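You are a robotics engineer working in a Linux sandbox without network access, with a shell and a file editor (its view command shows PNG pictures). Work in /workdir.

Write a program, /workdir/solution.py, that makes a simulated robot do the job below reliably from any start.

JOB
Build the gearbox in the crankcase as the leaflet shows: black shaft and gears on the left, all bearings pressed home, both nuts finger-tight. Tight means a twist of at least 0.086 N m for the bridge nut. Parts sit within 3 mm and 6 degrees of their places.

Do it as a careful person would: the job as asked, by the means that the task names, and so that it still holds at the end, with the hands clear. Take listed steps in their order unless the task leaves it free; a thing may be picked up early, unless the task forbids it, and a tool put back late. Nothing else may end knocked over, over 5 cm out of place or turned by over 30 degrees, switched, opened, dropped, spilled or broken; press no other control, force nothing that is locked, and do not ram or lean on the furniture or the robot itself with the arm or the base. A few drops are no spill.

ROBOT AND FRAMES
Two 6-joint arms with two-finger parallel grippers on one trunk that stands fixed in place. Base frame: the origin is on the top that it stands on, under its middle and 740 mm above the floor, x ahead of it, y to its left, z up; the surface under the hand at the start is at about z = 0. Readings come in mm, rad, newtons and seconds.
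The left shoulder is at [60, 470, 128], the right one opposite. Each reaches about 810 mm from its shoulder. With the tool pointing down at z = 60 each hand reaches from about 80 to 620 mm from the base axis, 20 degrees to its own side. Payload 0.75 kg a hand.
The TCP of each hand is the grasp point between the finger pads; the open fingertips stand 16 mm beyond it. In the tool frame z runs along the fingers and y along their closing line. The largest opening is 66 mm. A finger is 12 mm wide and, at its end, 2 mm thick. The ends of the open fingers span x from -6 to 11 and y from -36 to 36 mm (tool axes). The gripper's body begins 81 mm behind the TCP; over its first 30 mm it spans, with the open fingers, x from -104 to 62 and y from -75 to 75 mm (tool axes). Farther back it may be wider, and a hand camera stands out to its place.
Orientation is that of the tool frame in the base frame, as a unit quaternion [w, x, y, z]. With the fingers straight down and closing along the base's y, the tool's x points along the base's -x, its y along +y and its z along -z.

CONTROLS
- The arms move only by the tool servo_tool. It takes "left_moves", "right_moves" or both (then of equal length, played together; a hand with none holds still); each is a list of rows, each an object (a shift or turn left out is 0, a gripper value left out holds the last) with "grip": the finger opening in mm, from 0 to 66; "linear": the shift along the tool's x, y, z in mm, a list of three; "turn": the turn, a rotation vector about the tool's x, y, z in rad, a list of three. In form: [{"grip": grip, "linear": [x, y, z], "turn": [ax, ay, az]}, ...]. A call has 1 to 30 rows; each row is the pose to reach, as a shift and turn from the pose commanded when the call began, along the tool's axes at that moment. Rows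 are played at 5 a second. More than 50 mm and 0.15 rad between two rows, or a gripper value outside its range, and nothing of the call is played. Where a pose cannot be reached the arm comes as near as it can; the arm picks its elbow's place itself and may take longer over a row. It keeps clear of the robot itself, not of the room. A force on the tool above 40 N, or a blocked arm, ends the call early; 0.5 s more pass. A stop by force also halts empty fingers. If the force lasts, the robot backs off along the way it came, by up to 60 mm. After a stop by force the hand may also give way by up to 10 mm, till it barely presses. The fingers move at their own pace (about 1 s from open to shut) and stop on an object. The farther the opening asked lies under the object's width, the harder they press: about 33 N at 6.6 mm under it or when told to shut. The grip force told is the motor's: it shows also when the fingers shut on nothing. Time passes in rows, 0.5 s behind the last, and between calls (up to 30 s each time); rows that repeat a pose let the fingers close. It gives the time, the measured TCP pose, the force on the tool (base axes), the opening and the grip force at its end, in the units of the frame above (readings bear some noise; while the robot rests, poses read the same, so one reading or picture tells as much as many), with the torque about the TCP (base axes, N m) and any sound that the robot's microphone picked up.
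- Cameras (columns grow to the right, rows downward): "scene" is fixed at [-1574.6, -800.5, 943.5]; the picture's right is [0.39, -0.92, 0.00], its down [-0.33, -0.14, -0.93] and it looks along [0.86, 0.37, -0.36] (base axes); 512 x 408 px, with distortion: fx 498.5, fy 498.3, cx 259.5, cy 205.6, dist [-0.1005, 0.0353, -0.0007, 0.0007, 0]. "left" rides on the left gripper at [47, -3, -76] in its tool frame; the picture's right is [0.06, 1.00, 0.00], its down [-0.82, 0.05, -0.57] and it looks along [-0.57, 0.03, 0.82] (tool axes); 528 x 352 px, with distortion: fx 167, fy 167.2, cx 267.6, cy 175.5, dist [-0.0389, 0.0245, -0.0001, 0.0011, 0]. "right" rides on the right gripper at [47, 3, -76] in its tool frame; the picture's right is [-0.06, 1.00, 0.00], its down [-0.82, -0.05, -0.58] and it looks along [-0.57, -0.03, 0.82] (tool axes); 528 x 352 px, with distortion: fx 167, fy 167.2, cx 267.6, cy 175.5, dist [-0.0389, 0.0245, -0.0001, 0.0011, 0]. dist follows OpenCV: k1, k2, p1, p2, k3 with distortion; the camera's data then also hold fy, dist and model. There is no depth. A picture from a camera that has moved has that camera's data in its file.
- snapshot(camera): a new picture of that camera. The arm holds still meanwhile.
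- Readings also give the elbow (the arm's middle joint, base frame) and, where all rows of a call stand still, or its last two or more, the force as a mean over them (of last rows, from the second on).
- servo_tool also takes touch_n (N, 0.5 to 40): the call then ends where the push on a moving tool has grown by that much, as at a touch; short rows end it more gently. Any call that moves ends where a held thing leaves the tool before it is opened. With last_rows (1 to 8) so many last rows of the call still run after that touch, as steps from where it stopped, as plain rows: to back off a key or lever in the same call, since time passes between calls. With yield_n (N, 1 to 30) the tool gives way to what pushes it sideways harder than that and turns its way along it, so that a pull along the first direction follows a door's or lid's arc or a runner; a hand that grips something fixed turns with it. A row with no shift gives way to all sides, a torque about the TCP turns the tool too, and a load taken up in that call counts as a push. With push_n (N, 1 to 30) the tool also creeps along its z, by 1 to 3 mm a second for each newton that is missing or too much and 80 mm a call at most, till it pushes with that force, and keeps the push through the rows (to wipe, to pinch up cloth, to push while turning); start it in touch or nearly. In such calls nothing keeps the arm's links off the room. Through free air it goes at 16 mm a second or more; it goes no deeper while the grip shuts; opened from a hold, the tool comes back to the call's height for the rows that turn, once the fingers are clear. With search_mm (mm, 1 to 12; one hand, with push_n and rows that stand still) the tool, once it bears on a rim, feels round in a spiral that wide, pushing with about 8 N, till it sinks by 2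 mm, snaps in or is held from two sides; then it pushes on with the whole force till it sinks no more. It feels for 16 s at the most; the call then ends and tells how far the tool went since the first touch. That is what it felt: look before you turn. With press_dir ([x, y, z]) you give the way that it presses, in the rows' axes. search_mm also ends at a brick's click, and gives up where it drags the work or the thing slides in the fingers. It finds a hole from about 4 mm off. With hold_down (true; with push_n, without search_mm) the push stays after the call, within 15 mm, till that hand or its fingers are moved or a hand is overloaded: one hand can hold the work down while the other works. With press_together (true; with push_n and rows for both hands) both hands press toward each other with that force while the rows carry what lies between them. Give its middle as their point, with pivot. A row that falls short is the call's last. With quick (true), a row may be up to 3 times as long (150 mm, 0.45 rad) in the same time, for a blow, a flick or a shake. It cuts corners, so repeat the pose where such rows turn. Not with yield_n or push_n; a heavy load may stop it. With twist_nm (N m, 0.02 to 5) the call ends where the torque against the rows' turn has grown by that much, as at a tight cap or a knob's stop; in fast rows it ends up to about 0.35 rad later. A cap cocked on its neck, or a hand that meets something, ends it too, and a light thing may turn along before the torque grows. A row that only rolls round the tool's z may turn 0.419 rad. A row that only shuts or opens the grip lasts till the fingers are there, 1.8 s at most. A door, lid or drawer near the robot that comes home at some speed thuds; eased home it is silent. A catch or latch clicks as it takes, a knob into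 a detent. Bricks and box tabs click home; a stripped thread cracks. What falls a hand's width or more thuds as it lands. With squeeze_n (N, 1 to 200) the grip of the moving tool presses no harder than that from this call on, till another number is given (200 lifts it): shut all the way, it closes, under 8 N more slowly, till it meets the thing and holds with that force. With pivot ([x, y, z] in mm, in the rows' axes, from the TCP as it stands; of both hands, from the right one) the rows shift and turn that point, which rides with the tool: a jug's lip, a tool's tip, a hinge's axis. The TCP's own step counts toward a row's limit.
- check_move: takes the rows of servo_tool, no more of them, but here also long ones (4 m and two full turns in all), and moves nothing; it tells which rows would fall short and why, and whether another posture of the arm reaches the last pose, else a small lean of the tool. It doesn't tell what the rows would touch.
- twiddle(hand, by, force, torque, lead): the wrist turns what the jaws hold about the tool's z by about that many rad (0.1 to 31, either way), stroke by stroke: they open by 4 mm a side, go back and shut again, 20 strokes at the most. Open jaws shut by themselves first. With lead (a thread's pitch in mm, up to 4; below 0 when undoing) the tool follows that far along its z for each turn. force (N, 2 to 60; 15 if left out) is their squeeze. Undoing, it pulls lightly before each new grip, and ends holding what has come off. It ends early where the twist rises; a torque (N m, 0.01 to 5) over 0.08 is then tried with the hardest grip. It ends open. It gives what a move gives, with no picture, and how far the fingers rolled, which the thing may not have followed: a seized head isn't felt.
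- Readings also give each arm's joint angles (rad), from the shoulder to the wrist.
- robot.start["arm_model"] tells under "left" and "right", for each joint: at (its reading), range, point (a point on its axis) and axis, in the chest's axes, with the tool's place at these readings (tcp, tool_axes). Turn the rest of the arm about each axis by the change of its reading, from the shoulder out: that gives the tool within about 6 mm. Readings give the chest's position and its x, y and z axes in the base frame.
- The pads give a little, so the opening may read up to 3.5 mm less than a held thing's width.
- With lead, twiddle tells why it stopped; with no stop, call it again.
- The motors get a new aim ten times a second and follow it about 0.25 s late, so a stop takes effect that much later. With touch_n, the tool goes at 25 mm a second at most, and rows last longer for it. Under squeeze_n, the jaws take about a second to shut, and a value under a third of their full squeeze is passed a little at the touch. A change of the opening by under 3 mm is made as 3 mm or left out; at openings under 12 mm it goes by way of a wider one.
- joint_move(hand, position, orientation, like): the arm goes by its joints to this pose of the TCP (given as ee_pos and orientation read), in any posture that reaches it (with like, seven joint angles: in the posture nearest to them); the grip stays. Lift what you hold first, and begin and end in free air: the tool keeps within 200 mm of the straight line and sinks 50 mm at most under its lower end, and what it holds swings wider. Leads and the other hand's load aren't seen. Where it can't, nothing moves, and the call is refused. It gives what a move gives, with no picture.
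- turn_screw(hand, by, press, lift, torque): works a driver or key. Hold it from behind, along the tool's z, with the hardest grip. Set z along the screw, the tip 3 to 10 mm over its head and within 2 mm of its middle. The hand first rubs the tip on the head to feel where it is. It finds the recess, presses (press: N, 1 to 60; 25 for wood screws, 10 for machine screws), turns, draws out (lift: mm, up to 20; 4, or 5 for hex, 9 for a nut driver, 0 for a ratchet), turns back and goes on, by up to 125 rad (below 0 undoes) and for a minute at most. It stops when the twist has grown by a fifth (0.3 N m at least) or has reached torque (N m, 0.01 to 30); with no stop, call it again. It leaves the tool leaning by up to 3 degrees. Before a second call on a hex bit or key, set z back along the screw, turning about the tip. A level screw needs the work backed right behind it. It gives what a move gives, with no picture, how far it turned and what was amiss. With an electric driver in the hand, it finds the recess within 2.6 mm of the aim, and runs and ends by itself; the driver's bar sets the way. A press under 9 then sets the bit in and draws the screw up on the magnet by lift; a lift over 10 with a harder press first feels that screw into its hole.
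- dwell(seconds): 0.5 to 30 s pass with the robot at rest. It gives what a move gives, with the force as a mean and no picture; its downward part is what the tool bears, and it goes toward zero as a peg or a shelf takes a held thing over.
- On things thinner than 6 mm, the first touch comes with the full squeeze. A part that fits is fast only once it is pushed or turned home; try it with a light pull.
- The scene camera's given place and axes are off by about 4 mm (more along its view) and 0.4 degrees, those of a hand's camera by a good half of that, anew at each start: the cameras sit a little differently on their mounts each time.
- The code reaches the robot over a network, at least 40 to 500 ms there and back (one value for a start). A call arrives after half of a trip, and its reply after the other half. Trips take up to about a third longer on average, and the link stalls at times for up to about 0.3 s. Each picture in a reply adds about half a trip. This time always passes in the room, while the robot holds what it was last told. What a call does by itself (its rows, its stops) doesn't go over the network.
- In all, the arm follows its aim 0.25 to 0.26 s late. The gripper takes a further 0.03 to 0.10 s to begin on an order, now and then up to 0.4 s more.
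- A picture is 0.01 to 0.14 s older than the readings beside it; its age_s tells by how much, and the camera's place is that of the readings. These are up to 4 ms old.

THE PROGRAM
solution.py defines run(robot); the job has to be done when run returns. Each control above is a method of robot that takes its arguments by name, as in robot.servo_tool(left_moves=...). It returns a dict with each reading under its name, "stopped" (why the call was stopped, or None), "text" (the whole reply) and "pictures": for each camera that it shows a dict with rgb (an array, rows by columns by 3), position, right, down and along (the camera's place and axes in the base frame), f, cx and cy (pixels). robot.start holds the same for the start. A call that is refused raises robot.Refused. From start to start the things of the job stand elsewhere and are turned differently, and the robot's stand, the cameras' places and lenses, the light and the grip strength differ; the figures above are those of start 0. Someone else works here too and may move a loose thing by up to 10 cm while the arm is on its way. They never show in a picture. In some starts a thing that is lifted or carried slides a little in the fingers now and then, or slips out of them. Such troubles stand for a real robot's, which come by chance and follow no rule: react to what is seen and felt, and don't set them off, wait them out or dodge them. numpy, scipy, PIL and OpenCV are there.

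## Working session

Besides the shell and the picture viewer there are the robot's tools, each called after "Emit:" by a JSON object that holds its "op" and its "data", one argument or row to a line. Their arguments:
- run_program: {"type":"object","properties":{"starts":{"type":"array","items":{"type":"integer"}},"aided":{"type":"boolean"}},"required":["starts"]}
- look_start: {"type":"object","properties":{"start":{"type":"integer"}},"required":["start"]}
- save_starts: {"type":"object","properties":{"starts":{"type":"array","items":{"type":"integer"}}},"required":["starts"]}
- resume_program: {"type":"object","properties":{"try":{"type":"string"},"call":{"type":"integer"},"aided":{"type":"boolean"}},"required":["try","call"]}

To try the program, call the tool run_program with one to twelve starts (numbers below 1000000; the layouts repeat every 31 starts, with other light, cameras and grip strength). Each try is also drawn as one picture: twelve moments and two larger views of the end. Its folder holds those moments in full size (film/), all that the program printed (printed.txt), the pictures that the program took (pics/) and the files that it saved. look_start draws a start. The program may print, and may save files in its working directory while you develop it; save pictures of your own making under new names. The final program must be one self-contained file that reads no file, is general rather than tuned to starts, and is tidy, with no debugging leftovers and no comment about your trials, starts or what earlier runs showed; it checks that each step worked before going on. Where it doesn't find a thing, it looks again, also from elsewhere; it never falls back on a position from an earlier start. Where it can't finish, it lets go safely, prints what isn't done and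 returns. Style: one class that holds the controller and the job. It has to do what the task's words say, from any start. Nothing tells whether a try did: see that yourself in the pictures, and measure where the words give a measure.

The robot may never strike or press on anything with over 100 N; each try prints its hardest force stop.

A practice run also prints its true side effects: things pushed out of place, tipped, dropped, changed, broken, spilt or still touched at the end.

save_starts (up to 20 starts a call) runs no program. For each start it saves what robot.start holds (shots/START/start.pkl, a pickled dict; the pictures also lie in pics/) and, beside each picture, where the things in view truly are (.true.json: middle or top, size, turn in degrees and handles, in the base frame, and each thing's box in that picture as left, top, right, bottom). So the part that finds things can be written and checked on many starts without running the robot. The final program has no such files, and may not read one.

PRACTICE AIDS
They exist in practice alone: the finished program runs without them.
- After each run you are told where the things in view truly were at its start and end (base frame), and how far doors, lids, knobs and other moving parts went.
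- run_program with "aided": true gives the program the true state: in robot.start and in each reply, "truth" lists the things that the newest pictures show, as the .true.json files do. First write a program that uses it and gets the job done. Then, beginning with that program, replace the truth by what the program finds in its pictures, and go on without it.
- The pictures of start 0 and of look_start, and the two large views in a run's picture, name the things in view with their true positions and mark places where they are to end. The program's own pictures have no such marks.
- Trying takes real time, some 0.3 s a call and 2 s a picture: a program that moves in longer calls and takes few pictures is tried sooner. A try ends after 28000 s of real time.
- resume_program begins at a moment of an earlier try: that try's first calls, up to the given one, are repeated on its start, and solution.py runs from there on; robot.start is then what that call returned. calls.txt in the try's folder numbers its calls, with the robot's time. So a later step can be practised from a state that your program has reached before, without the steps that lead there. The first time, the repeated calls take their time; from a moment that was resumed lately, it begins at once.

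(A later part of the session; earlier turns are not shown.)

```bash
cd /workdir; ls; wc src/*.py; cat dev.py; cat drop.py
```

```text
__pycache__
an1.py
an10.py
an11.py
an12.py
an13.py
an14.py
an15.py
an16.py
an2.py
an20.py
an21.py
an3.py
an4.py
an5.py
an6.py
an7.py
an8.py
an9.py
ba0.py
ba1.py
ba2.py
ba3.py
build.py
dev.py
dev0.py
devrun.py
drop.py
dry.py
e1.py
ed.py
ex.py
exp_bearing.py
gearbox.py
geo.py
lg.sh
lst.py
mont.py
off.py
pics
rd.py
runs
shots
slips.py
solution.py
src
src_v1
src_v2
src_v3
src_v4
src_v5
st.py
st2.py
start0
t.py
t1.py
t2.py
t3.py
t_board.py
t_c.py
t_case.py
t_case2.py
t_d.py
t_det.py
t_g.py
t_good.py
t_hand.py
t_insp.py
t_prof.py
tx.py
v
vw.py
    90    876   5018 src/10_head.py
   163    703   5631 src/20_geometry.py
    96    831   6526 src/22_parts.py
   170   1093   7560 src/25_solids.py
   528   3593  27165 src/30_vision.py
   124    866   7638 src/40_motion.py
    79    518   4101 src/45_routes.py
   111    700   6311 src/50_survey.py
   175   1164   9984 src/52_finding.py
   108    762   6140 src/55_planning.py
   140    835   7008 src/60_handling.py
   149    992   8230 src/65_fitting.py
    64    234   2304 src/70_job.py
  1997  13167 103616 total
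"""dev wrapper for whole runs: logs, keeps views, saves a state before each attempt; can resume."""
import sys,glob,traceback
from devrun import *
from gearbox import *
import gearbox
gearbox.ATTEMPTS=4
np.set_printoptions(precision=1)
TN={'large bearing':'large bearing','small bearing':'small bearing','spacer':'brass spacer','white gear':'white ringed silver gear','sprocket':'front sprocket','nut':'bridge nut','bridge':'bearing bridge','main shaft':'main shaft','output shaft':'output shaft','board':'board'}
for c in('red','yellow','blue'):
    for b in('silver','black'): TN[f'{c} {b} gear']=f'{c} ringed {b} gear'
def truth(job,name): return [(t['centre'],t.get('tilt'),t.get('yaw')) for t in (job.robot.truth or []) if TN[name] in t['name']]
def fdesc(name,f): return '%s %s tilt %.0f yaw %.0f'%(name,middle(PARTS[name],f).round(1),np.degrees(np.arccos(min(1,f[2,2]))),np.degrees(np.arctan2(f[1,2],f[0,2]) if lies(f) else heading(f)))
class Dev(Gearbox):
    verbose=False; resumed=False
    cap=2500
    def call(s,*a,**k):
        if s.robot.t>s.cap: raise SystemExit('time cap')
        return Gearbox.call(s,*a,**k)
    def L(s,*a): log(s.robot.n,'t=%.0f'%s.robot.t,*a)
    def explore(s):
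        if s.resumed: return
        t=time.process_time(); Gearbox.explore(s); s.L('EXPLORED cpu %.0f'%(time.process_time()-t),'case',s.case[:3,3],'missing',[k for k in PARTS if s.missing(k)])
        for t in s.things: log('    ',fdesc(t.name,t.frame))
    def attempt(s,action,step):
        key=(action.__name__,step.name,round(step.place[1,3]))
        s.__dict__.setdefault('done_keys',[])
        if key in s.done_keys: return True
        def logged(step):
            t=time.process_time(); s.L('BEGIN',*key)
            try: action(step)
            except Failure as f: s.L('FAILURE',f,truth(s,step.name)); raise
            s.L('OK',*key,'cpu %.0f'%(time.process_time()-t),truth(s,step.name) if key[0]=='fit' else '')
        save(s,str(key)); ok=Gearbox.attempt(s,logged,step)
        if ok: s.done_keys.append(key)
        return ok
    def take(s,thing,way,yaw):
        s.L('take',way.arm.side,fdesc(thing.name,thing.frame),'grip yaw %.2f lean %.2f'%(wrap(yaw),way.lean)); Gearbox.take(s,thing,way,yaw); s.L('  width %.1f'%way.arm.width)
    def put_down(s,arm,frame,yaw):
        s.L('put_down',arm.side,fdesc(arm.load.name,frame)); Gearbox.put_down(s,arm,frame,yaw)
    def measure_load(s,a,v):
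        old=a.held; ok=Gearbox.measure_load(s,a,v); h=a.held
        s.L('  held',*((h[:3,3]-old[:3,3],np.degrees(turn_vector(h[:3,:3]@old[:3,:3].T))) if ok else ('NOT SEEN',)),'mid',middle(PARTS[a.load.name],invert(a.fix)@s.tool(a)@h)-s.case[:3,3],truth(s,a.load.name)); return ok
    def sink(s,arm,goal,heights,*a):
        h=Gearbox.sink(s,arm,goal,heights,*a); s.L('  sink to %.1f of %.1f'%(h,heights[-1] if len(heights) else 0),arm.force,carry(s.tool(arm),arm.tip)[:2]-carry(arm.fix@goal,arm.tip)[:2]); return h
    def push(s,arm,goal,force):
        Gearbox.push(s,arm,goal,force); s.L('  push',arm.side,force,'snapped',s.snapped,'at',DEBUG[-1])
    def roll(s,arm,angle,*a,**k):
        a0=arm.angles[5]; r=Gearbox.roll(s,arm,angle,*a,**k); s.L('  roll %.2f got %.2f'%(angle,(arm.angles[5]-a0)*arm.sense),k,'w %.1f'%arm.width,'F',arm.force,'tq',s.reply[arm.side+'_torque'],s.tool(arm)[:3,3]-s.case[:3,3],truth(s,'nut')); return r
    def inspect(s,arm,step,*a,**k):
        f=Gearbox.inspect(s,arm,step,*a,**k); s.L('  inspect',None if f is None else (f[:3,3],'tilt %.0f'%np.degrees(tilt_of(f))));return f
    def look_at(s,point,*a,**k):
        v=Gearbox.look_at(s,point,*a,**k); hasattr(s,'done_keys') and s.L('  look_at',point,v and v.arm.side); return v
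    def travel(s,arm,goal,*a,**k):
        ok=Gearbox.travel(s,arm,goal,*a,**k)
        if not ok and 'room' not in k: s.L('  travel FAILED',arm.side,goal[:3,3],arm.force)
        return ok
def go(robot,state=None,cls=Dev,**attrs):
    if state: job=load(cls,robot,'/workdir/runs/'+state); job.resumed=True; [setattr(a,'sense',np.sign(a.axes[5]@a.tool[:3,2])) for a in job.arms]
    else: job=cls(Proxy(robot))
    job.__dict__.update(attrs); keep_views(job)
    try: job.run()
    except (Exception,SystemExit): log(traceback.format_exc()); print(traceback.format_exc()[-600:])
    job.L('END'); save(job,'end'); return job
"""dev only: builds the first steps, then drops parts on their way and photographs where they land."""
from dev import *
class Dropped(Exception): pass
class Drop(Dev):
    armed=None; first=6
    def call(s,control,**k):
        if s.armed and control=='servo_tool':
            arm=s.armed; key=arm.side+'_moves'
            if key in k:
                s.armed=None; rows=k[key]; i=s.rng.integers(int(len(rows)*.35),len(rows)-2)
                k[key]=rows[:i]+[dict(r,grip=float(min(66,arm.width+8))) for r in rows[i:i+2]]
                Dev.call(s,control,**k); arm.command=arm.angles.copy(); raise Dropped(i,len(rows))
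        return Dev.call(s,control,**k)
    def build(s):
        s.rng=np.random.default_rng(int(os.getcwd().split('start')[-1])); steps=leaflet_steps(); s.explore()
        for step in steps: step.frame=s.case@step.place
        for name in dict.fromkeys(st.name for st in steps): s.search(name)
        for step in steps[:s.first]:
            if not s.attempt(s.fit,step): return steps
        s.search=lambda name: True
        rest=steps[s.first:]; order=sorted(range(len(rest)),key=lambda i:PARTS[rest[i].name].radius+PARTS[rest[i].name].length)
        for step in [rest[i] for i in order]:
            if not s.loose(step.name): continue
            try:
                way=s.fetch(step); arm=way.arm; s.armed=arm; s.bring(arm,step.frame,step.rise,way.yaw)
            except Failure as f:
                s.armed=None; s.L('FAILURE',f)
                for a in s.arms:
                    if a.load: s.forget(s.unload(a))
                continue
            except Dropped as d:
                thing=s.unload(arm); s.forget(thing); p=middle(PARTS[step.name],thing.frame); n0=s.robot.n
                for swing in (.8,-.8,2.2,-2.2,0): s.look_at(p*(1,1,0)+Z*20,swing,height=165)
                s.L('DROP',step.name,'|',n0,d.args,'at',p-s.case[:3,3],'case',s.case[:2,3],truth(s,step.name))
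        del s.search
        return []
```

```bash
cd /workdir; cat src/10_head.py src/20_geometry.py src/22_parts.py src/25_solids.py
```

```text
"""Builds the gearbox of the leaflet with two soft arms and their hand cameras.

The arms first calibrate themselves on the crankcase's bolt holes and on the parts that lie on the
bench. Each part is then found, picked up, measured in the fingers, brought to its place and checked.
Lengths are in mm; a pose is a 4 x 4 matrix in the base frame.
"""
from itertools import islice, product
from types import SimpleNamespace as Record

import cv2
import numpy as np
from scipy import ndimage
from scipy.spatial import ConvexHull
from scipy.spatial.transform import Rotation

X, Y, Z = np.eye(3)
DOWN = np.diag([-1.0, 1.0, -1.0])

# The robot.
JOINTS = [0, 1, 3, 4, 5, 6]
DEAD_BAND = np.array([2.2, 11.0, 5.5, 1.0, 1.3, 1.3]) / 1000
STILL = np.array([.5, .7, .7, 1.3, 1.3, 3.0]) / 1000
REVERSAL = .003
STIFFNESS = np.array([43, 265, 227, 78, 37, 10.4]) * 1000
CALIBRATION_SPREAD = np.array([6, 6, 4, .008, .008] + [.05] * 6 + [2.5] * 3 + [.005] * 3)
CONTACT, BEARING, LAG = 8.0, 5.0, 2.0
WRIST, REACH = 200.0, 575.0
TIP, PAD_X = 16.0, 3.0
OPEN = 66.0
FINGER = np.array([(x, y, z) for z, xs, ys in ((16, (-3, 9), (0, 2.5)), (0, (-9, 13), (1.5, 8)),
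                                               (-47, (-27, 27), (7, 26)), (-75, (-21, 21), (7, 26)))
                   for x in xs for y in ys], float)
BODY = np.array([(x, y, -92, 19) for x in (-19, 4) for y in (-60, -40, -20, 0, 20, 40, 60)]
                + [(-60, 0, -118, 27), (-91, 0, -118, 27), (52, 0, -84, 15)]
                + [(0, 0, z, 44) for z in (-135, -168, -200)], float)
MARGIN, HOVER = 18.0, 35.0
PROBES = [(0, 0), (0, 0), (1, 0), (-1, 0), (0, 1), (0, -1), (2, 0), (-2, 0), (1.2, 1.2), (-1.2, -1.2), (1.2, -1.2), (-1.2, 1.2)]
ROUTE_HEIGHTS = (75, 150, 190)
RELAY_LEANS, SIDE_LEANS = (.1, .3, .5, .7, -.15, -.35), (.85, 1.0, 1.15, 1.3, 1.45, 1.6, 1.9, 2.5, -.8, -1.3, -1.6, -1.9)
TWISTS = [.09 * count * way for count in range(1, 7) for way in (1, -1)]
SPLINES = np.array([12.5, 11, 9.8, 8.6])
ATTEMPTS = 12
MAP_STEP, VOXEL = 2.0, 2.5

# Stands of the left hand for the survey, at the crankcase and over the bench: x, y, yaw, lean and roll.
CASE_STANDS = [(20, 50, -.4, .1, 0), (40, 30, -1.6, 0, -.15), (-10, 20, .5, .25, .1), (10, 0, 1.6, 0, .15),
               (50, 70, -.9, .35, -.1), (0, 40, 2.4, .1, -.1)]
BENCH_STANDS = [(200, 130, -2.9, .1, 0), (190, 260, -2.6, .1, .1), (290, 280, -.9, -.1, 0), (390, 260, .5, .1, -.1),
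                (420, 330, -.4, .2, .1), (400, 420, 1.5, 0, -.1), (440, 520, .2, .15, 0), (320, 440, 2.4, .15, .1),
                (250, 590, 2.3, .1, 0), (300, 400, -1.7, .1, -.1), (220, 310, 2.8, .1, 0),
                (130, 270, 2.9, .1, 0), (120, 170, -2.3, .1, -.1)]
DEBUG = []

# How far a part may be from where it is thought to be: shifts and turns.
FLAT, ASKEW, SAME = (3, 3, .1, .002, .002, .1), (3, 3, 3, .1, .1, .1), (.2, .2, .1, .002, .002, .003)
IN_HAND, SHAFT_IN_HAND = (.5, .25, .5, .01, .05, .01), (.5, .25, .5, .01, .013, .01)
ON_AXIS, ANYHOW = (.3, .3, 2, .02, .02, .1), (5, 5, 5, .4, .4, .4)

# The crankcase in its own frame: the origin is on the bench, midway between the two seats.
BOLT_HOLES = np.array([[-57.44, 82.94], [-59.05, -10.28], [-45.32, -98.83], [45.74, -98.47], [64.94, -12.23],
                       [148.95, -2.72], [134.92, 80.09], [81.12, 96.39], [26.31, 103.8]])
CASE_WALL = np.array([(-59, 80), (-59, -75), (-48, -97), (-30, -104), (32, -104), (50, -96), (60, -75), (60, -14), (100, -23),
                      (130, -17), (150, -2), (160, 32), (150, 60), (135, 80), (135, 109), (80, 109), (81, 80), (66, 72),
                      (50, 95), (26, 104), (-30, 104), (-48, 96)])
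CASE_AHEAD = 280.0
RIM_Z, FLOOR_Z, PLATE_Z = 45.4, 30.0, 22.0
CASE_SLABS = [(0, 0, PLATE_Z, 2, 132, 224), (0, 0, FLOOR_Z, 20, 80, 168), (107, 88, FLOOR_Z, 2, 55, 42), (70, 30, FLOOR_Z, 2, 30, 80)]
SEAT_X, SEAT_Y, SEAT_Z = .25, 20.58, 38.5
STUD_Y, STUD_Z, PILLAR_Z = 82.3, 124.0, 100.0
BOARD_HOLE, BOARD_FOOT = 35.0, 7.5
PITCH, TORQUE, STROKE = 1.25, .13, 5.0

# The far side of the bench, where the leaflet stands and leans back.
FAR_BENCH = np.stack(np.meshgrid(np.arange(440, 720, 10), np.arange(-715, 720, 10), [0.0], indexing="ij"), -1)[:, :, 0]
LEAFLET_LEAN = .38

# Colours against the bench: log brightness, log red over green, log blue over green.
HOLE, SHADE = (-.7, .03, .03), (-.1, 0, 0)
STEEL, WHITE, BLACK = (.3, .12, .13), (.6, .12, .13), (-.7, .1, .1)
RED, YELLOW, BLUE = (-.1, .8, .1), (.25, .3, -.62), (0, -.22, .52)
STEEL_TEETH, BLACK_TEETH = (-.12, .07, .06), (-.55, .05, .05)
BENCH_TINT, DARK_TINT = ((-.6, -.06, -.06), (.4, .06, .06)), ((-9, -9, -9), (-.45, 9, 9))
STEEL_TINT, WOOD_TINT = ((-.5, .05, -.02), (9, .4, .4)), ((-.4, .25, -9), (9, 9, -.08))
PALE_TINT, BRASS_TINT = ((-.6, .06, -9), (9, 9, 9)), ((-.8, .05, -9), (9, 9, .03))
ANY_TINT = (-9, 9)
COLOUR_WEIGHT, EDGE_AXES = np.float32([1, 2, 2]), np.float32([(.33, .33, .33), (3, -3, 0), (0, -3, 3)]).T
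REDNESS, YELLOWNESS, BLUENESS = (1, -1, 0), (.5, .5, -1), (-1, 0, 1)
LIGHT, DARK = (.33, .33, .33), (-.33, -.33, -.33)


def unit(vector):
    return vector / np.linalg.norm(vector, axis=-1, keepdims=True)


def turn(vector):
    return cv2.Rodrigues(np.asarray(vector, float))[0]


def turn_vector(matrix):
    return Rotation.from_matrix(matrix).as_rotvec()


def pose(position=(0, 0, 0), axes=np.eye(3)):
    result = np.eye(4)
    result[:3, :3], result[:3, 3] = axes, position
    return result


def square(axes):
    u, _, vt = np.linalg.svd(np.array(axes, float).T)
    return u @ vt


def invert(frame):
    return pose(-frame[:3, 3] @ frame[:3, :3], frame[:3, :3].T)


def carry(frame, points):
    return np.asarray(points, float) @ frame[:3, :3].T + frame[:3, 3]


def shifted(frame, shift):
    return pose(frame[:3, 3] + shift, frame[:3, :3])


def nudged(frame, twist):
    """The frame, shifted by twist[:3] and turned about its own origin by twist[3:] (base axes)."""
    return pose(frame[:3, 3] + twist[:3], turn(twist[3:]) @ frame[:3, :3])


def difference(goal, frame):
    return np.r_[goal[:3, 3] - frame[:3, 3], turn_vector(goal[:3, :3] @ frame[:3, :3].T)]


def tool_pose(position, yaw, lean=0.0):
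    """Fingers down, the camera looking along yaw; a positive lean points the fingers that way, too."""
    return pose(position, turn(Z * yaw) @ turn(-Y * lean) @ DOWN)


def wrap(angle, period=2 * np.pi):
    return (angle + period / 2) % period - period / 2


def circle(count):
    angles = np.arange(count) * 2 * np.pi / count
    return np.c_[np.cos(angles), np.sin(angles), np.zeros(count)]


def grid(centre, half, step):
    steps = np.arange(-round(half / step), round(half / step) + 1) * step
    return np.asarray(centre, float) + np.stack(np.meshgrid(steps, steps, [0.0], indexing="ij"), -1)[:, :, 0]


def chain(arm, angles):
    """The tool's pose at these joint angles, and each joint's axis and a point on it."""
    rotation, shift, axes, points = np.eye(3), np.zeros(3), [], []
    for axis, point, angle in zip(arm.axes, arm.points, angles - arm.zero):
        axes.append(rotation @ axis)
        points.append(rotation @ point + shift)
        rotation = rotation @ turn(axis * angle)
        shift = points[-1] - rotation @ point
    return pose(shift, rotation) @ arm.tool, np.array(axes), np.array(points)


def twists(axes, points, at):
    return np.c_[np.cross(axes, at - points), axes].T


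def solve_chain(arm, goal, angles):
    """The joint angles near the given ones that reach the goal, or None."""
    angles = np.array(angles, float)
    for _ in range(25):
        tool, axes, points = chain(arm, angles)
        error = difference(goal, tool)
        if np.abs(error[:3]).max() < .005 and np.abs(error[3:]).max() < 2e-5:
            return angles
        step = np.linalg.lstsq(twists(axes, points, tool[:3, 3]), error, rcond=None)[0]
        angles += step / max(1, np.abs(step).max() / .5)
    return None


def mounting(arm):
    """Where the arm's foot truly stands, against where it is said to."""
    tilt = turn(np.r_[arm.calibration[3:5], 0])
    return pose(arm.calibration[:3] + arm.shoulder - tilt @ arm.shoulder, tilt)


def true_tool(arm, angles):
    return mounting(arm) @ chain(arm, angles + arm.calibration[5:11])[0]


def true_mount(arm):
    return arm.mount @ pose(arm.calibration[11:14], turn(arm.calibration[14:]))


def true_camera(arm, angles):
    """The hand camera's pose, and how it moves with each figure of the calibration."""
    foot = mounting(arm)
    tool, axes, points = chain(arm, angles + arm.calibration[5:11])
    camera = foot @ tool @ true_mount(arm)
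    slopes = np.zeros((6, len(arm.calibration)))
    slopes[:3, :3] = np.eye(3)
    slopes[:, 3:5] = twists(np.eye(3)[:2], carry(foot, arm.shoulder), camera[:3, 3])
    slopes[:, 5:11] = twists(axes @ foot[:3, :3].T, carry(foot, points), camera[:3, 3])
    slopes[:3, 11:14] = slopes[3:, 14:] = camera[:3, :3]
    return camera, slopes


def joint_angles(arm, goal, stretch=0.0):
    """The readings at which the tool truly has this pose, or None where it is out of the arm's easy reach."""
    goal = invert(mounting(arm)) @ goal
    wrist = carry(goal, -WRIST * Z) - arm.shoulder
    if np.linalg.norm(wrist) > REACH + stretch:
        return None
    seed = np.array([np.arctan2(wrist[1], wrist[0]) * arm.axes[0, 2], .2, 1.3, 0, 1.6, 0])
    tool, axes, _ = chain(arm, seed)
    seed[5] = np.arctan2(np.cross(tool[:3, 1], goal[:3, 1]) @ axes[5], tool[:3, 1] @ goal[:3, 1])
    angles = solve_chain(arm, goal, seed)
    if angles is None:
        return None
    angles -= arm.calibration[5:11]
    room = np.minimum(angles - arm.limits[:, 0], arm.limits[:, 1] - angles)
    return angles if room.min() > .14 - stretch / 150 else None


def rows_between(arm, start, goal, stride):
    """How many rows a move between two sets of joint angles needs."""
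    tools = [chain(arm, angles)[0] for angles in np.linspace(start, goal, 5)]
    steps = np.array([difference(after, before) for before, after in zip(tools, tools[1:])]) * 4
    return 1 + int(max(np.linalg.norm(steps[:, :3], axis=1).max() / stride,
                       np.linalg.norm(steps[:, 3:], axis=1).max() / .135))


def strain(arm, angles):
    """Grows as the arm stretches and its wrist twists, where it moves less exactly."""
    wrist = chain(arm, angles)[2][4] - arm.shoulder
    return (max(0, np.linalg.norm(wrist) - 440) / 90) ** 2 + .08 * angles[5] ** 2 + .3 * angles[3] ** 2


def heading(frame):
    return np.arctan2(frame[1, 0], frame[0, 0])


def tilt_of(frame):
    return np.arccos(np.clip(frame[2, 2], -1, 1))


def lies(frame):
    return frame[2, 2] < .7


def opening(kind):
    return min(OPEN, kind.width + 12)


def loop(corners, step):
    """Points at even steps round an anticlockwise polygon, and their outward normals."""
    corners = np.r_[corners, corners[:1]]
    along = np.r_[0, np.cumsum(np.linalg.norm(np.diff(corners, axis=0), axis=1))]
    marks = np.linspace(0, along[-1], int(along[-1] / step), endpoint=False) + step / 2
    before, after = (np.array([np.interp(marks + lead, along, axis) for axis in corners.T]).T for lead in (-.2, .2))
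    return np.c_[(before + after) / 2, np.cross(unit(after - before), Z)]


def bridge_face():
    rims = np.vstack([circle(48) * radius + X * side * x for x, radius in ((SEAT_Y, 20.7), (STUD_Y, 11)) for side in (1, -1)])
    holes = [circle(48) * radius + X * side * x for x, radius in ((SEAT_Y, 14), (STUD_Y, 4.1)) for side in (1, -1)]
    return np.vstack([loop(rims[ConvexHull(rims[:, :2]).vertices], 5)] + [loop(hole[::-1], 2.5) for hole in holes])


def sprocket_face():
    angles = np.arange(260) * 2 * np.pi / 260
    return loop(circle(260) * (30 - 7.3 * np.abs(np.sin(6.5 * angles)))[:, None] - 4 * Z, 2.3)


def kind_of(profile, width, depth, count=1, length=0.0, bands=None, rings=(), tint=ANY_TINT, bore=0.0, face=None, wall=0.0,
            pad=PAD_X, sure=.9):
    """profile: (radius, depth under the top) at the end of each section; length draws it out sideways.
    width, depth and pad: where the fingertips grip it. bands: the top face's colours out to each radius.
    rings: the colour axis and radii of its clearest bands. tint: the range of its colours.
    face: a plate's outline, and wall: its thickness. sure: the score from which a silhouette is taken for it."""
    return Record(profile=profile, radius=max(profile)[0], height=profile[-1][1], width=width, depth=depth, count=count,
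                  length=length, bands=bands, rings=rings, tint=tint, bore=bore, face=face, wall=wall, pad=pad, sure=sure)


def bearing(radius, height, depth, seal, axis, inner, outer):
    return kind_of([(radius, height)], 2 * radius, depth, 2, rings=[(axis, inner, outer)],
                   bands=[(5.8, HOLE), (inner, STEEL), (outer, seal), (radius, STEEL)])


def gear(radius, body, paint, axis, inner, outer):
    bands = [(8.6, HOLE), (inner, body), (outer, paint), (radius, BLACK_TEETH if body == BLACK else STEEL_TEETH)]
    return kind_of([(radius, 12)], 2 * radius, 8, bands=bands, rings=[(axis, inner, outer)] + [(axis, 8.6, outer)] * (paint == WHITE))


PARTS = {
    "large bearing": bearing(16, 10, 5.5, BLACK, DARK, 9.6, 13.23),
    "small bearing": bearing(14, 8, 4.5, RED, REDNESS, 8.19, 12.5),
    "white gear": gear(30.5, STEEL, WHITE, LIGHT, 21.6, 26.18),
    "red silver gear": gear(27, STEEL, RED, REDNESS, 18.11, 22.68),
    "red black gear": gear(17.3, BLACK, RED, REDNESS, 10.25, 13.43),
    "yellow silver gear": gear(24.5, STEEL, YELLOW, YELLOWNESS, 15.56, 19.78),
    "yellow black gear": gear(20, BLACK, YELLOW, YELLOWNESS, 10.89, 15.75),
    "blue silver gear": gear(21.7, STEEL, BLUE, BLUENESS, 13.08, 17.04),
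    "blue black gear": gear(22.5, BLACK, BLUE, BLUENESS, 13.32, 18.45),
    "spacer": kind_of([(11.3, .6), (12, 7.4), (11.3, 8)], 24, 5, 2, bore=8.7, tint=BRASS_TINT),
    "sprocket": kind_of([(10, 4), (29.8, 12)], 59, 9, face=sprocket_face(), wall=6, tint=BRASS_TINT, pad=1),
    "nut": kind_of([(6.3, .7), (6.8, 8.2), (8.3, 10)], 13.5, 5, 2, bore=4.2, tint=DARK_TINT, pad=0, sure=1.1),
    "bridge": kind_of([(20.5, 10)], 41, 7, length=145, tint=STEEL_TINT, face=bridge_face()),
    "board": kind_of([(22, 16)], 44, 0, length=84, tint=WOOD_TINT, wall=16,
                     face=loop(np.array([(60, 22, 0), (-60, 22, 0), (-60, -22, 0), (60, -22, 0)]), 4)),
    "main shaft": kind_of([(4.7, .9), (5.9, 15), (7.4, 16), (8.3, 60), (13.4, 71.3), (10.5, 74.5), (5.8, 83)], 17, 38,
                          tint=DARK_TINT),
    "output shaft": kind_of([(3.8, 2), (5.8, 28.7), (7.5, 29.8), (8.45, 85.5), (10.5, 88.5), (6, 97)], 17, 46,
                            tint=PALE_TINT),
}
RINGED = [name for name in PARTS if PARTS[name].rings]
SHAPED = ["board", "bridge", "sprocket", "main shaft", "output shaft", "spacer", "nut"]


def step_of(name, y, top, mouth, over=0.0, floor=None, depth=None, release=.5, slack=LAG, mesh=-9.0, stuck=5.0,
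            leans=(0, .15, .3, .45), upright=4, relay=7, probe=1.3):
    """y and top: the part's place in the crankcase. mouth: the height at which its foot meets what takes it.
    over: what it has to be carried over. floor: what the fingertips stay over. depth: how deep they grip it.
    release and slack: how far over its place it is let go. mesh: from this height down, teeth may stop it.
    leans: the tool's; upright and relay: the costs of leaning and of setting it down on the way."""
    kind = PARTS[name]
    return Record(name=name, place=pose((SEAT_X, y, top), turn(Z * np.pi / 2)), entry=mouth + kind.height - top,
                  rise=max(mouth + 6, over) + kind.height + 12 - top, floor=floor, depth=depth or kind.depth,
                  slant=False, release=release, slack=slack, stuck=stuck, begun=False, probe=probe, mesh=mesh, leans=leans, upright=upright, relay=relay)


def leaflet_steps():
    """The steps of the leaflet, in its order."""
    ends = {-SEAT_Y: 128.5, SEAT_Y: 114.5}
    gears = [("white gear", -SEAT_Y, 55)] + [(f"{colour} {body} gear", y, top)
                                             for colour, top in (("red", 67), ("yellow", 79), ("blue", 91))
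                                             for body, y in (("silver", -SEAT_Y), ("black", SEAT_Y))]
    pressed = {"depth": 3.7, "leans": (0, .1, .2, .3), "upright": 30, "probe": .65}
    return ([step_of("large bearing", y, 40, SEAT_Z, floor=SEAT_Z, slack=1.3, stuck=3.8, **pressed) for y in ends]
            + [step_of(name, y, ends[y], 40, 50, leans=(0, .15, .3, .45, .6, .75, .9, 1.0), upright=1, relay=20, slack=3.5,
                       probe=1.7)
               for name, y in zip(("output shaft", "main shaft"), ends)]
            + [step_of(name, y, top, 99.5, ends[y], mesh=14) for name, y, top in gears]
            + [step_of("spacer", y, 99, 99.5, ends[y]) for y in ends]
            + [step_of("bridge", 0, 110, STUD_Z, max(ends.values()))]
            + [step_of("small bearing", y, 112, ends[y], floor=110, slack=4, stuck=7.5, **pressed) for y in ends]
            + [step_of("nut", y, 120, STUD_Z, release=8.5, slack=2.5, stuck=11, leans=(0,)) for y in (-STUD_Y, STUD_Y)]
            + [step_of("sprocket", -SEAT_Y, 124, ends[-SEAT_Y], leans=(0,), probe=.8)])


def thing_of(name, frame, floor=None, rise=HOVER, slant=False):
    """A part where it lies. floor: what the fingertips stay over. rise: how far it has to be lifted.
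    slant: whether the hand comes and goes along its own axis, to get under what overhangs."""
    return Record(name=name, frame=frame, floor=floor, rise=rise, slant=slant)


def solid(frame, radius, height, length=0.0, width=0.0):
    """A body under the frame's origin: an upright cylinder, drawn out along x by length and along y by width."""
    return np.r_[invert(frame @ pose(-Z * height / 2))[:3].ravel(), length / 2, width / 2, height / 2, radius]


def sections(kind):
    """(radius, top, bottom) of each section of a part, as depths under its top."""
    return [(radius, top, bottom) for (_, top), (radius, bottom) in zip([(0, 0)] + kind.profile, kind.profile)]


def solids_of(kind, frame):
    return [solid(frame @ pose(-Z * top), radius, bottom - top, kind.length) for radius, top, bottom in sections(kind)]


def case_solids(case):
    """The crankcase's wall, its floor, and what stands on them."""
    posts = [(x, y, RIM_Z, 7) for x, y in BOLT_HOLES] + [(107, 30, FLOOR_Z, 50), (107, 30, SEAT_Z, 29)]
    for side in (1, -1):
        posts += [(0, side * SEAT_Y, SEAT_Z - 3, 20), (0, side * STUD_Y, PILLAR_Z, 10), (0, side * STUD_Y, STUD_Z, 4)]
    found = [solid(case @ pose((x, y, top)), radius, top) for x, y, top, radius in posts]
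    found += [solid(case @ pose((x, y, top)), radius, top, *size) for x, y, top, radius, *size in CASE_SLABS]
    for start, end in zip(CASE_WALL, np.roll(CASE_WALL, 1, 0)):
        frame = pose((*(start + end) / 2, RIM_Z), turn(Z * np.arctan2(*(end - start)[::-1])))
        found.append(solid(case @ frame, 3.5, RIM_Z, np.linalg.norm(end - start)))
    return found


def posts_of(case):
    """The tops of the two shafts and the two studs."""
    return carry(case, [(0, y, STUD_Z) for y in (-STUD_Y, -SEAT_Y, SEAT_Y, STUD_Y)])


def gaps_from(points, solids):
    """For each solid, the points' distances from it."""
    frames = solids[:, :12].reshape(-1, 3, 4)
    over = np.abs(frames[..., :3] @ points.reshape(-1, 3).T + frames[..., 3:]) - solids[:, 12:15, None]
    aside, above = np.hypot(*np.maximum(over[:, :2], 0).transpose(1, 0, 2)) - solids[:, 15:], over[:, 2]
    gaps = np.hypot(np.maximum(aside, 0), np.maximum(above, 0)) + np.minimum(np.maximum(aside, above), 0)
    return gaps.reshape(len(solids), *points.shape[:-1])


def gaps_to(points, solids):
    """Each point's distance from the nearest solid."""
    return gaps_from(points, np.asarray(solids)).min(0)


def clearance(balls, solids):
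    """The least gap between balls (x, y, z, radius) and solids."""
    return (gaps_to(balls[:, :3], solids) - balls[:, 3]).min()


def middle(kind, frame):
    return carry(frame, -Z * kind.height / 2)


def lowest(kind, frame):
    """The height of a part's lowest point."""
    drop = max(depth * frame[2, 2] + radius * np.hypot(*frame[2, :2]) for radius, *ends in sections(kind) for depth in ends)
    return frame[2, 3] - drop - abs(frame[2, 0]) * kind.length / 2


def resting(kind, point, yaw=0.0, tilt=0.0):
    """The pose of a part whose middle is over the point and whose lowest point is level with it."""
    frame = pose(point, turn(Z * yaw) @ turn(Y * tilt)) @ pose(Z * kind.height / 2)
    return shifted(frame, Z * (point[2] - lowest(kind, frame)))


def side_tilt(kind):
    """The tilt at which a part lies on its side."""
    return min(np.radians(range(75, 106)), key=lambda tilt: middle(kind, resting(kind, 0 * Z, 0, tilt))[2])


def reversible(kind):
    return kind.profile[0][0] == kind.profile[-1][0]


def righted(kind, frame):
    """The same pose of a part, given with the upper face as its top if both are alike, and with a level y axis."""
    centre = pose(middle(kind, frame), frame[:3, :3])
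    if reversible(kind) and frame[2, 2] < 0:
        centre = centre @ pose(axes=turn(X * np.pi))
    if not kind.length:
        centre[:3, :3] = turn(Z * np.arctan2(centre[1, 2], centre[0, 2])) @ turn(Y * tilt_of(centre))
    return centre @ pose(Z * kind.height / 2)


def stances(kind):
    """All the ways in which a part may be turned, as poses with its middle at the origin."""
    step = min(.4, 9 / np.hypot(kind.radius + kind.length / 2, kind.height / 2))
    if kind.length:
        angles = product(np.arange(0, 3.1, step), (0, .2, -.2), (0, .4, -.4))
    else:
        most = np.pi / 2 if reversible(kind) else np.pi
        angles = [(yaw, tilt, 0) for tilt in np.linspace(0, most, 1 + round(most / step))
                  for yaw in np.linspace(0, 2 * np.pi, max(1, round(2 * np.pi * np.sin(tilt) / step)), endpoint=False)]
    return [pose(axes=Rotation.from_euler("ZYX", turns).as_matrix()) @ pose(Z * kind.height / 2) for turns in angles]


def fingers(width):
    """The corners of the two fingers in the tool's frame."""
    one = FINGER + Y * width / 2
    return np.array([one, one * (1, -1, 1)])


def tip_height(tool, width):
    return carry(tool, fingers(width))[..., 2].min()


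def grip_pose(kind, frame, yaw, way, floor=None):
    """The tool's pose with the pads on a part's axis, and how far it had to be raised to keep them off the floor."""
    tool = frame @ tool_pose(-Z * way.depth, yaw, way.lean) @ pose((-kind.pad, 0, -TIP))
    lift = (floor or lowest(kind, frame)) + 1.5 - tip_height(tool, kind.width)
    return shifted(tool, Z * max(lift, -3 if lies(frame) else 0)), max(lift, 0)


def offset_of(step, frame):
    """A part's pose against the step's place, or None where it is not on the way into it."""
    offset = invert(step.frame) @ frame
    return offset if np.hypot(*middle(PARTS[step.name], offset)[:2]) < 3 and -3 < offset[2, 3] < step.entry + 4 else None


def toppled(thing):
    """Whether a part that is to lie flat is on its side or its head."""
    return lies(thing.frame) and "shaft" not in thing.name


def way_out(site, tool):
    """The direction in which a part is lifted from its site."""
    return -tool[:3, 2] / max(.6, -tool[2, 2]) if site.slant else Z


def carry_balls(frame, balls):
    return np.c_[carry(frame, balls[:, :3]), balls[:, 3]]


def hand_balls(width):
    """Balls that fill the gripper, in the tool's frame."""
    cuts, balls = FINGER.reshape(-1, 4, 3)[::-1], []
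    for z in (15, 10, 4, -4, -14, -28, -44, -62):
        x0, y0, x1, y1 = (np.interp(z, cuts[:, 0, 2], cuts[:, corner, axis]) for corner in (0, 3) for axis in (0, 1))
        radius = (y1 - y0) / 2
        balls += [(x, side * (width + y0 + y1) / 2, z, radius)
                  for x in np.linspace(x0 + radius, x1 - radius, 4) for side in (1, -1)]
    return np.r_[balls, BODY]


def balls_of(kind):
    """Balls that fill a part, in its own frame."""
    balls = []
    for radius, top, bottom in sections(kind):
        size = min(radius, (bottom - top) / 2)
        balls += [(*(point + (x, 0, -depth)), size) for point in circle(12 if size < radius else 1) * (radius - size)
                  for x in np.linspace(-kind.length / 2, kind.length / 2, 1 + int(kind.length / 20))
                  for depth in np.linspace(top + size, bottom - size, 1 + int((bottom - top) / 13))]
    return np.array(balls)


def arm_balls(arm, angles, hand):
    """The hand's balls and those of the forearm, in the base frame."""
    tool, _, points = chain(arm, angles + arm.calibration[5:11])
    forearm = np.c_[np.linspace(points[2], points[4], 6)[1:-1], np.full(4, 40.0)]
    return carry_balls(mounting(arm), np.r_[carry_balls(tool, hand), forearm])
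```

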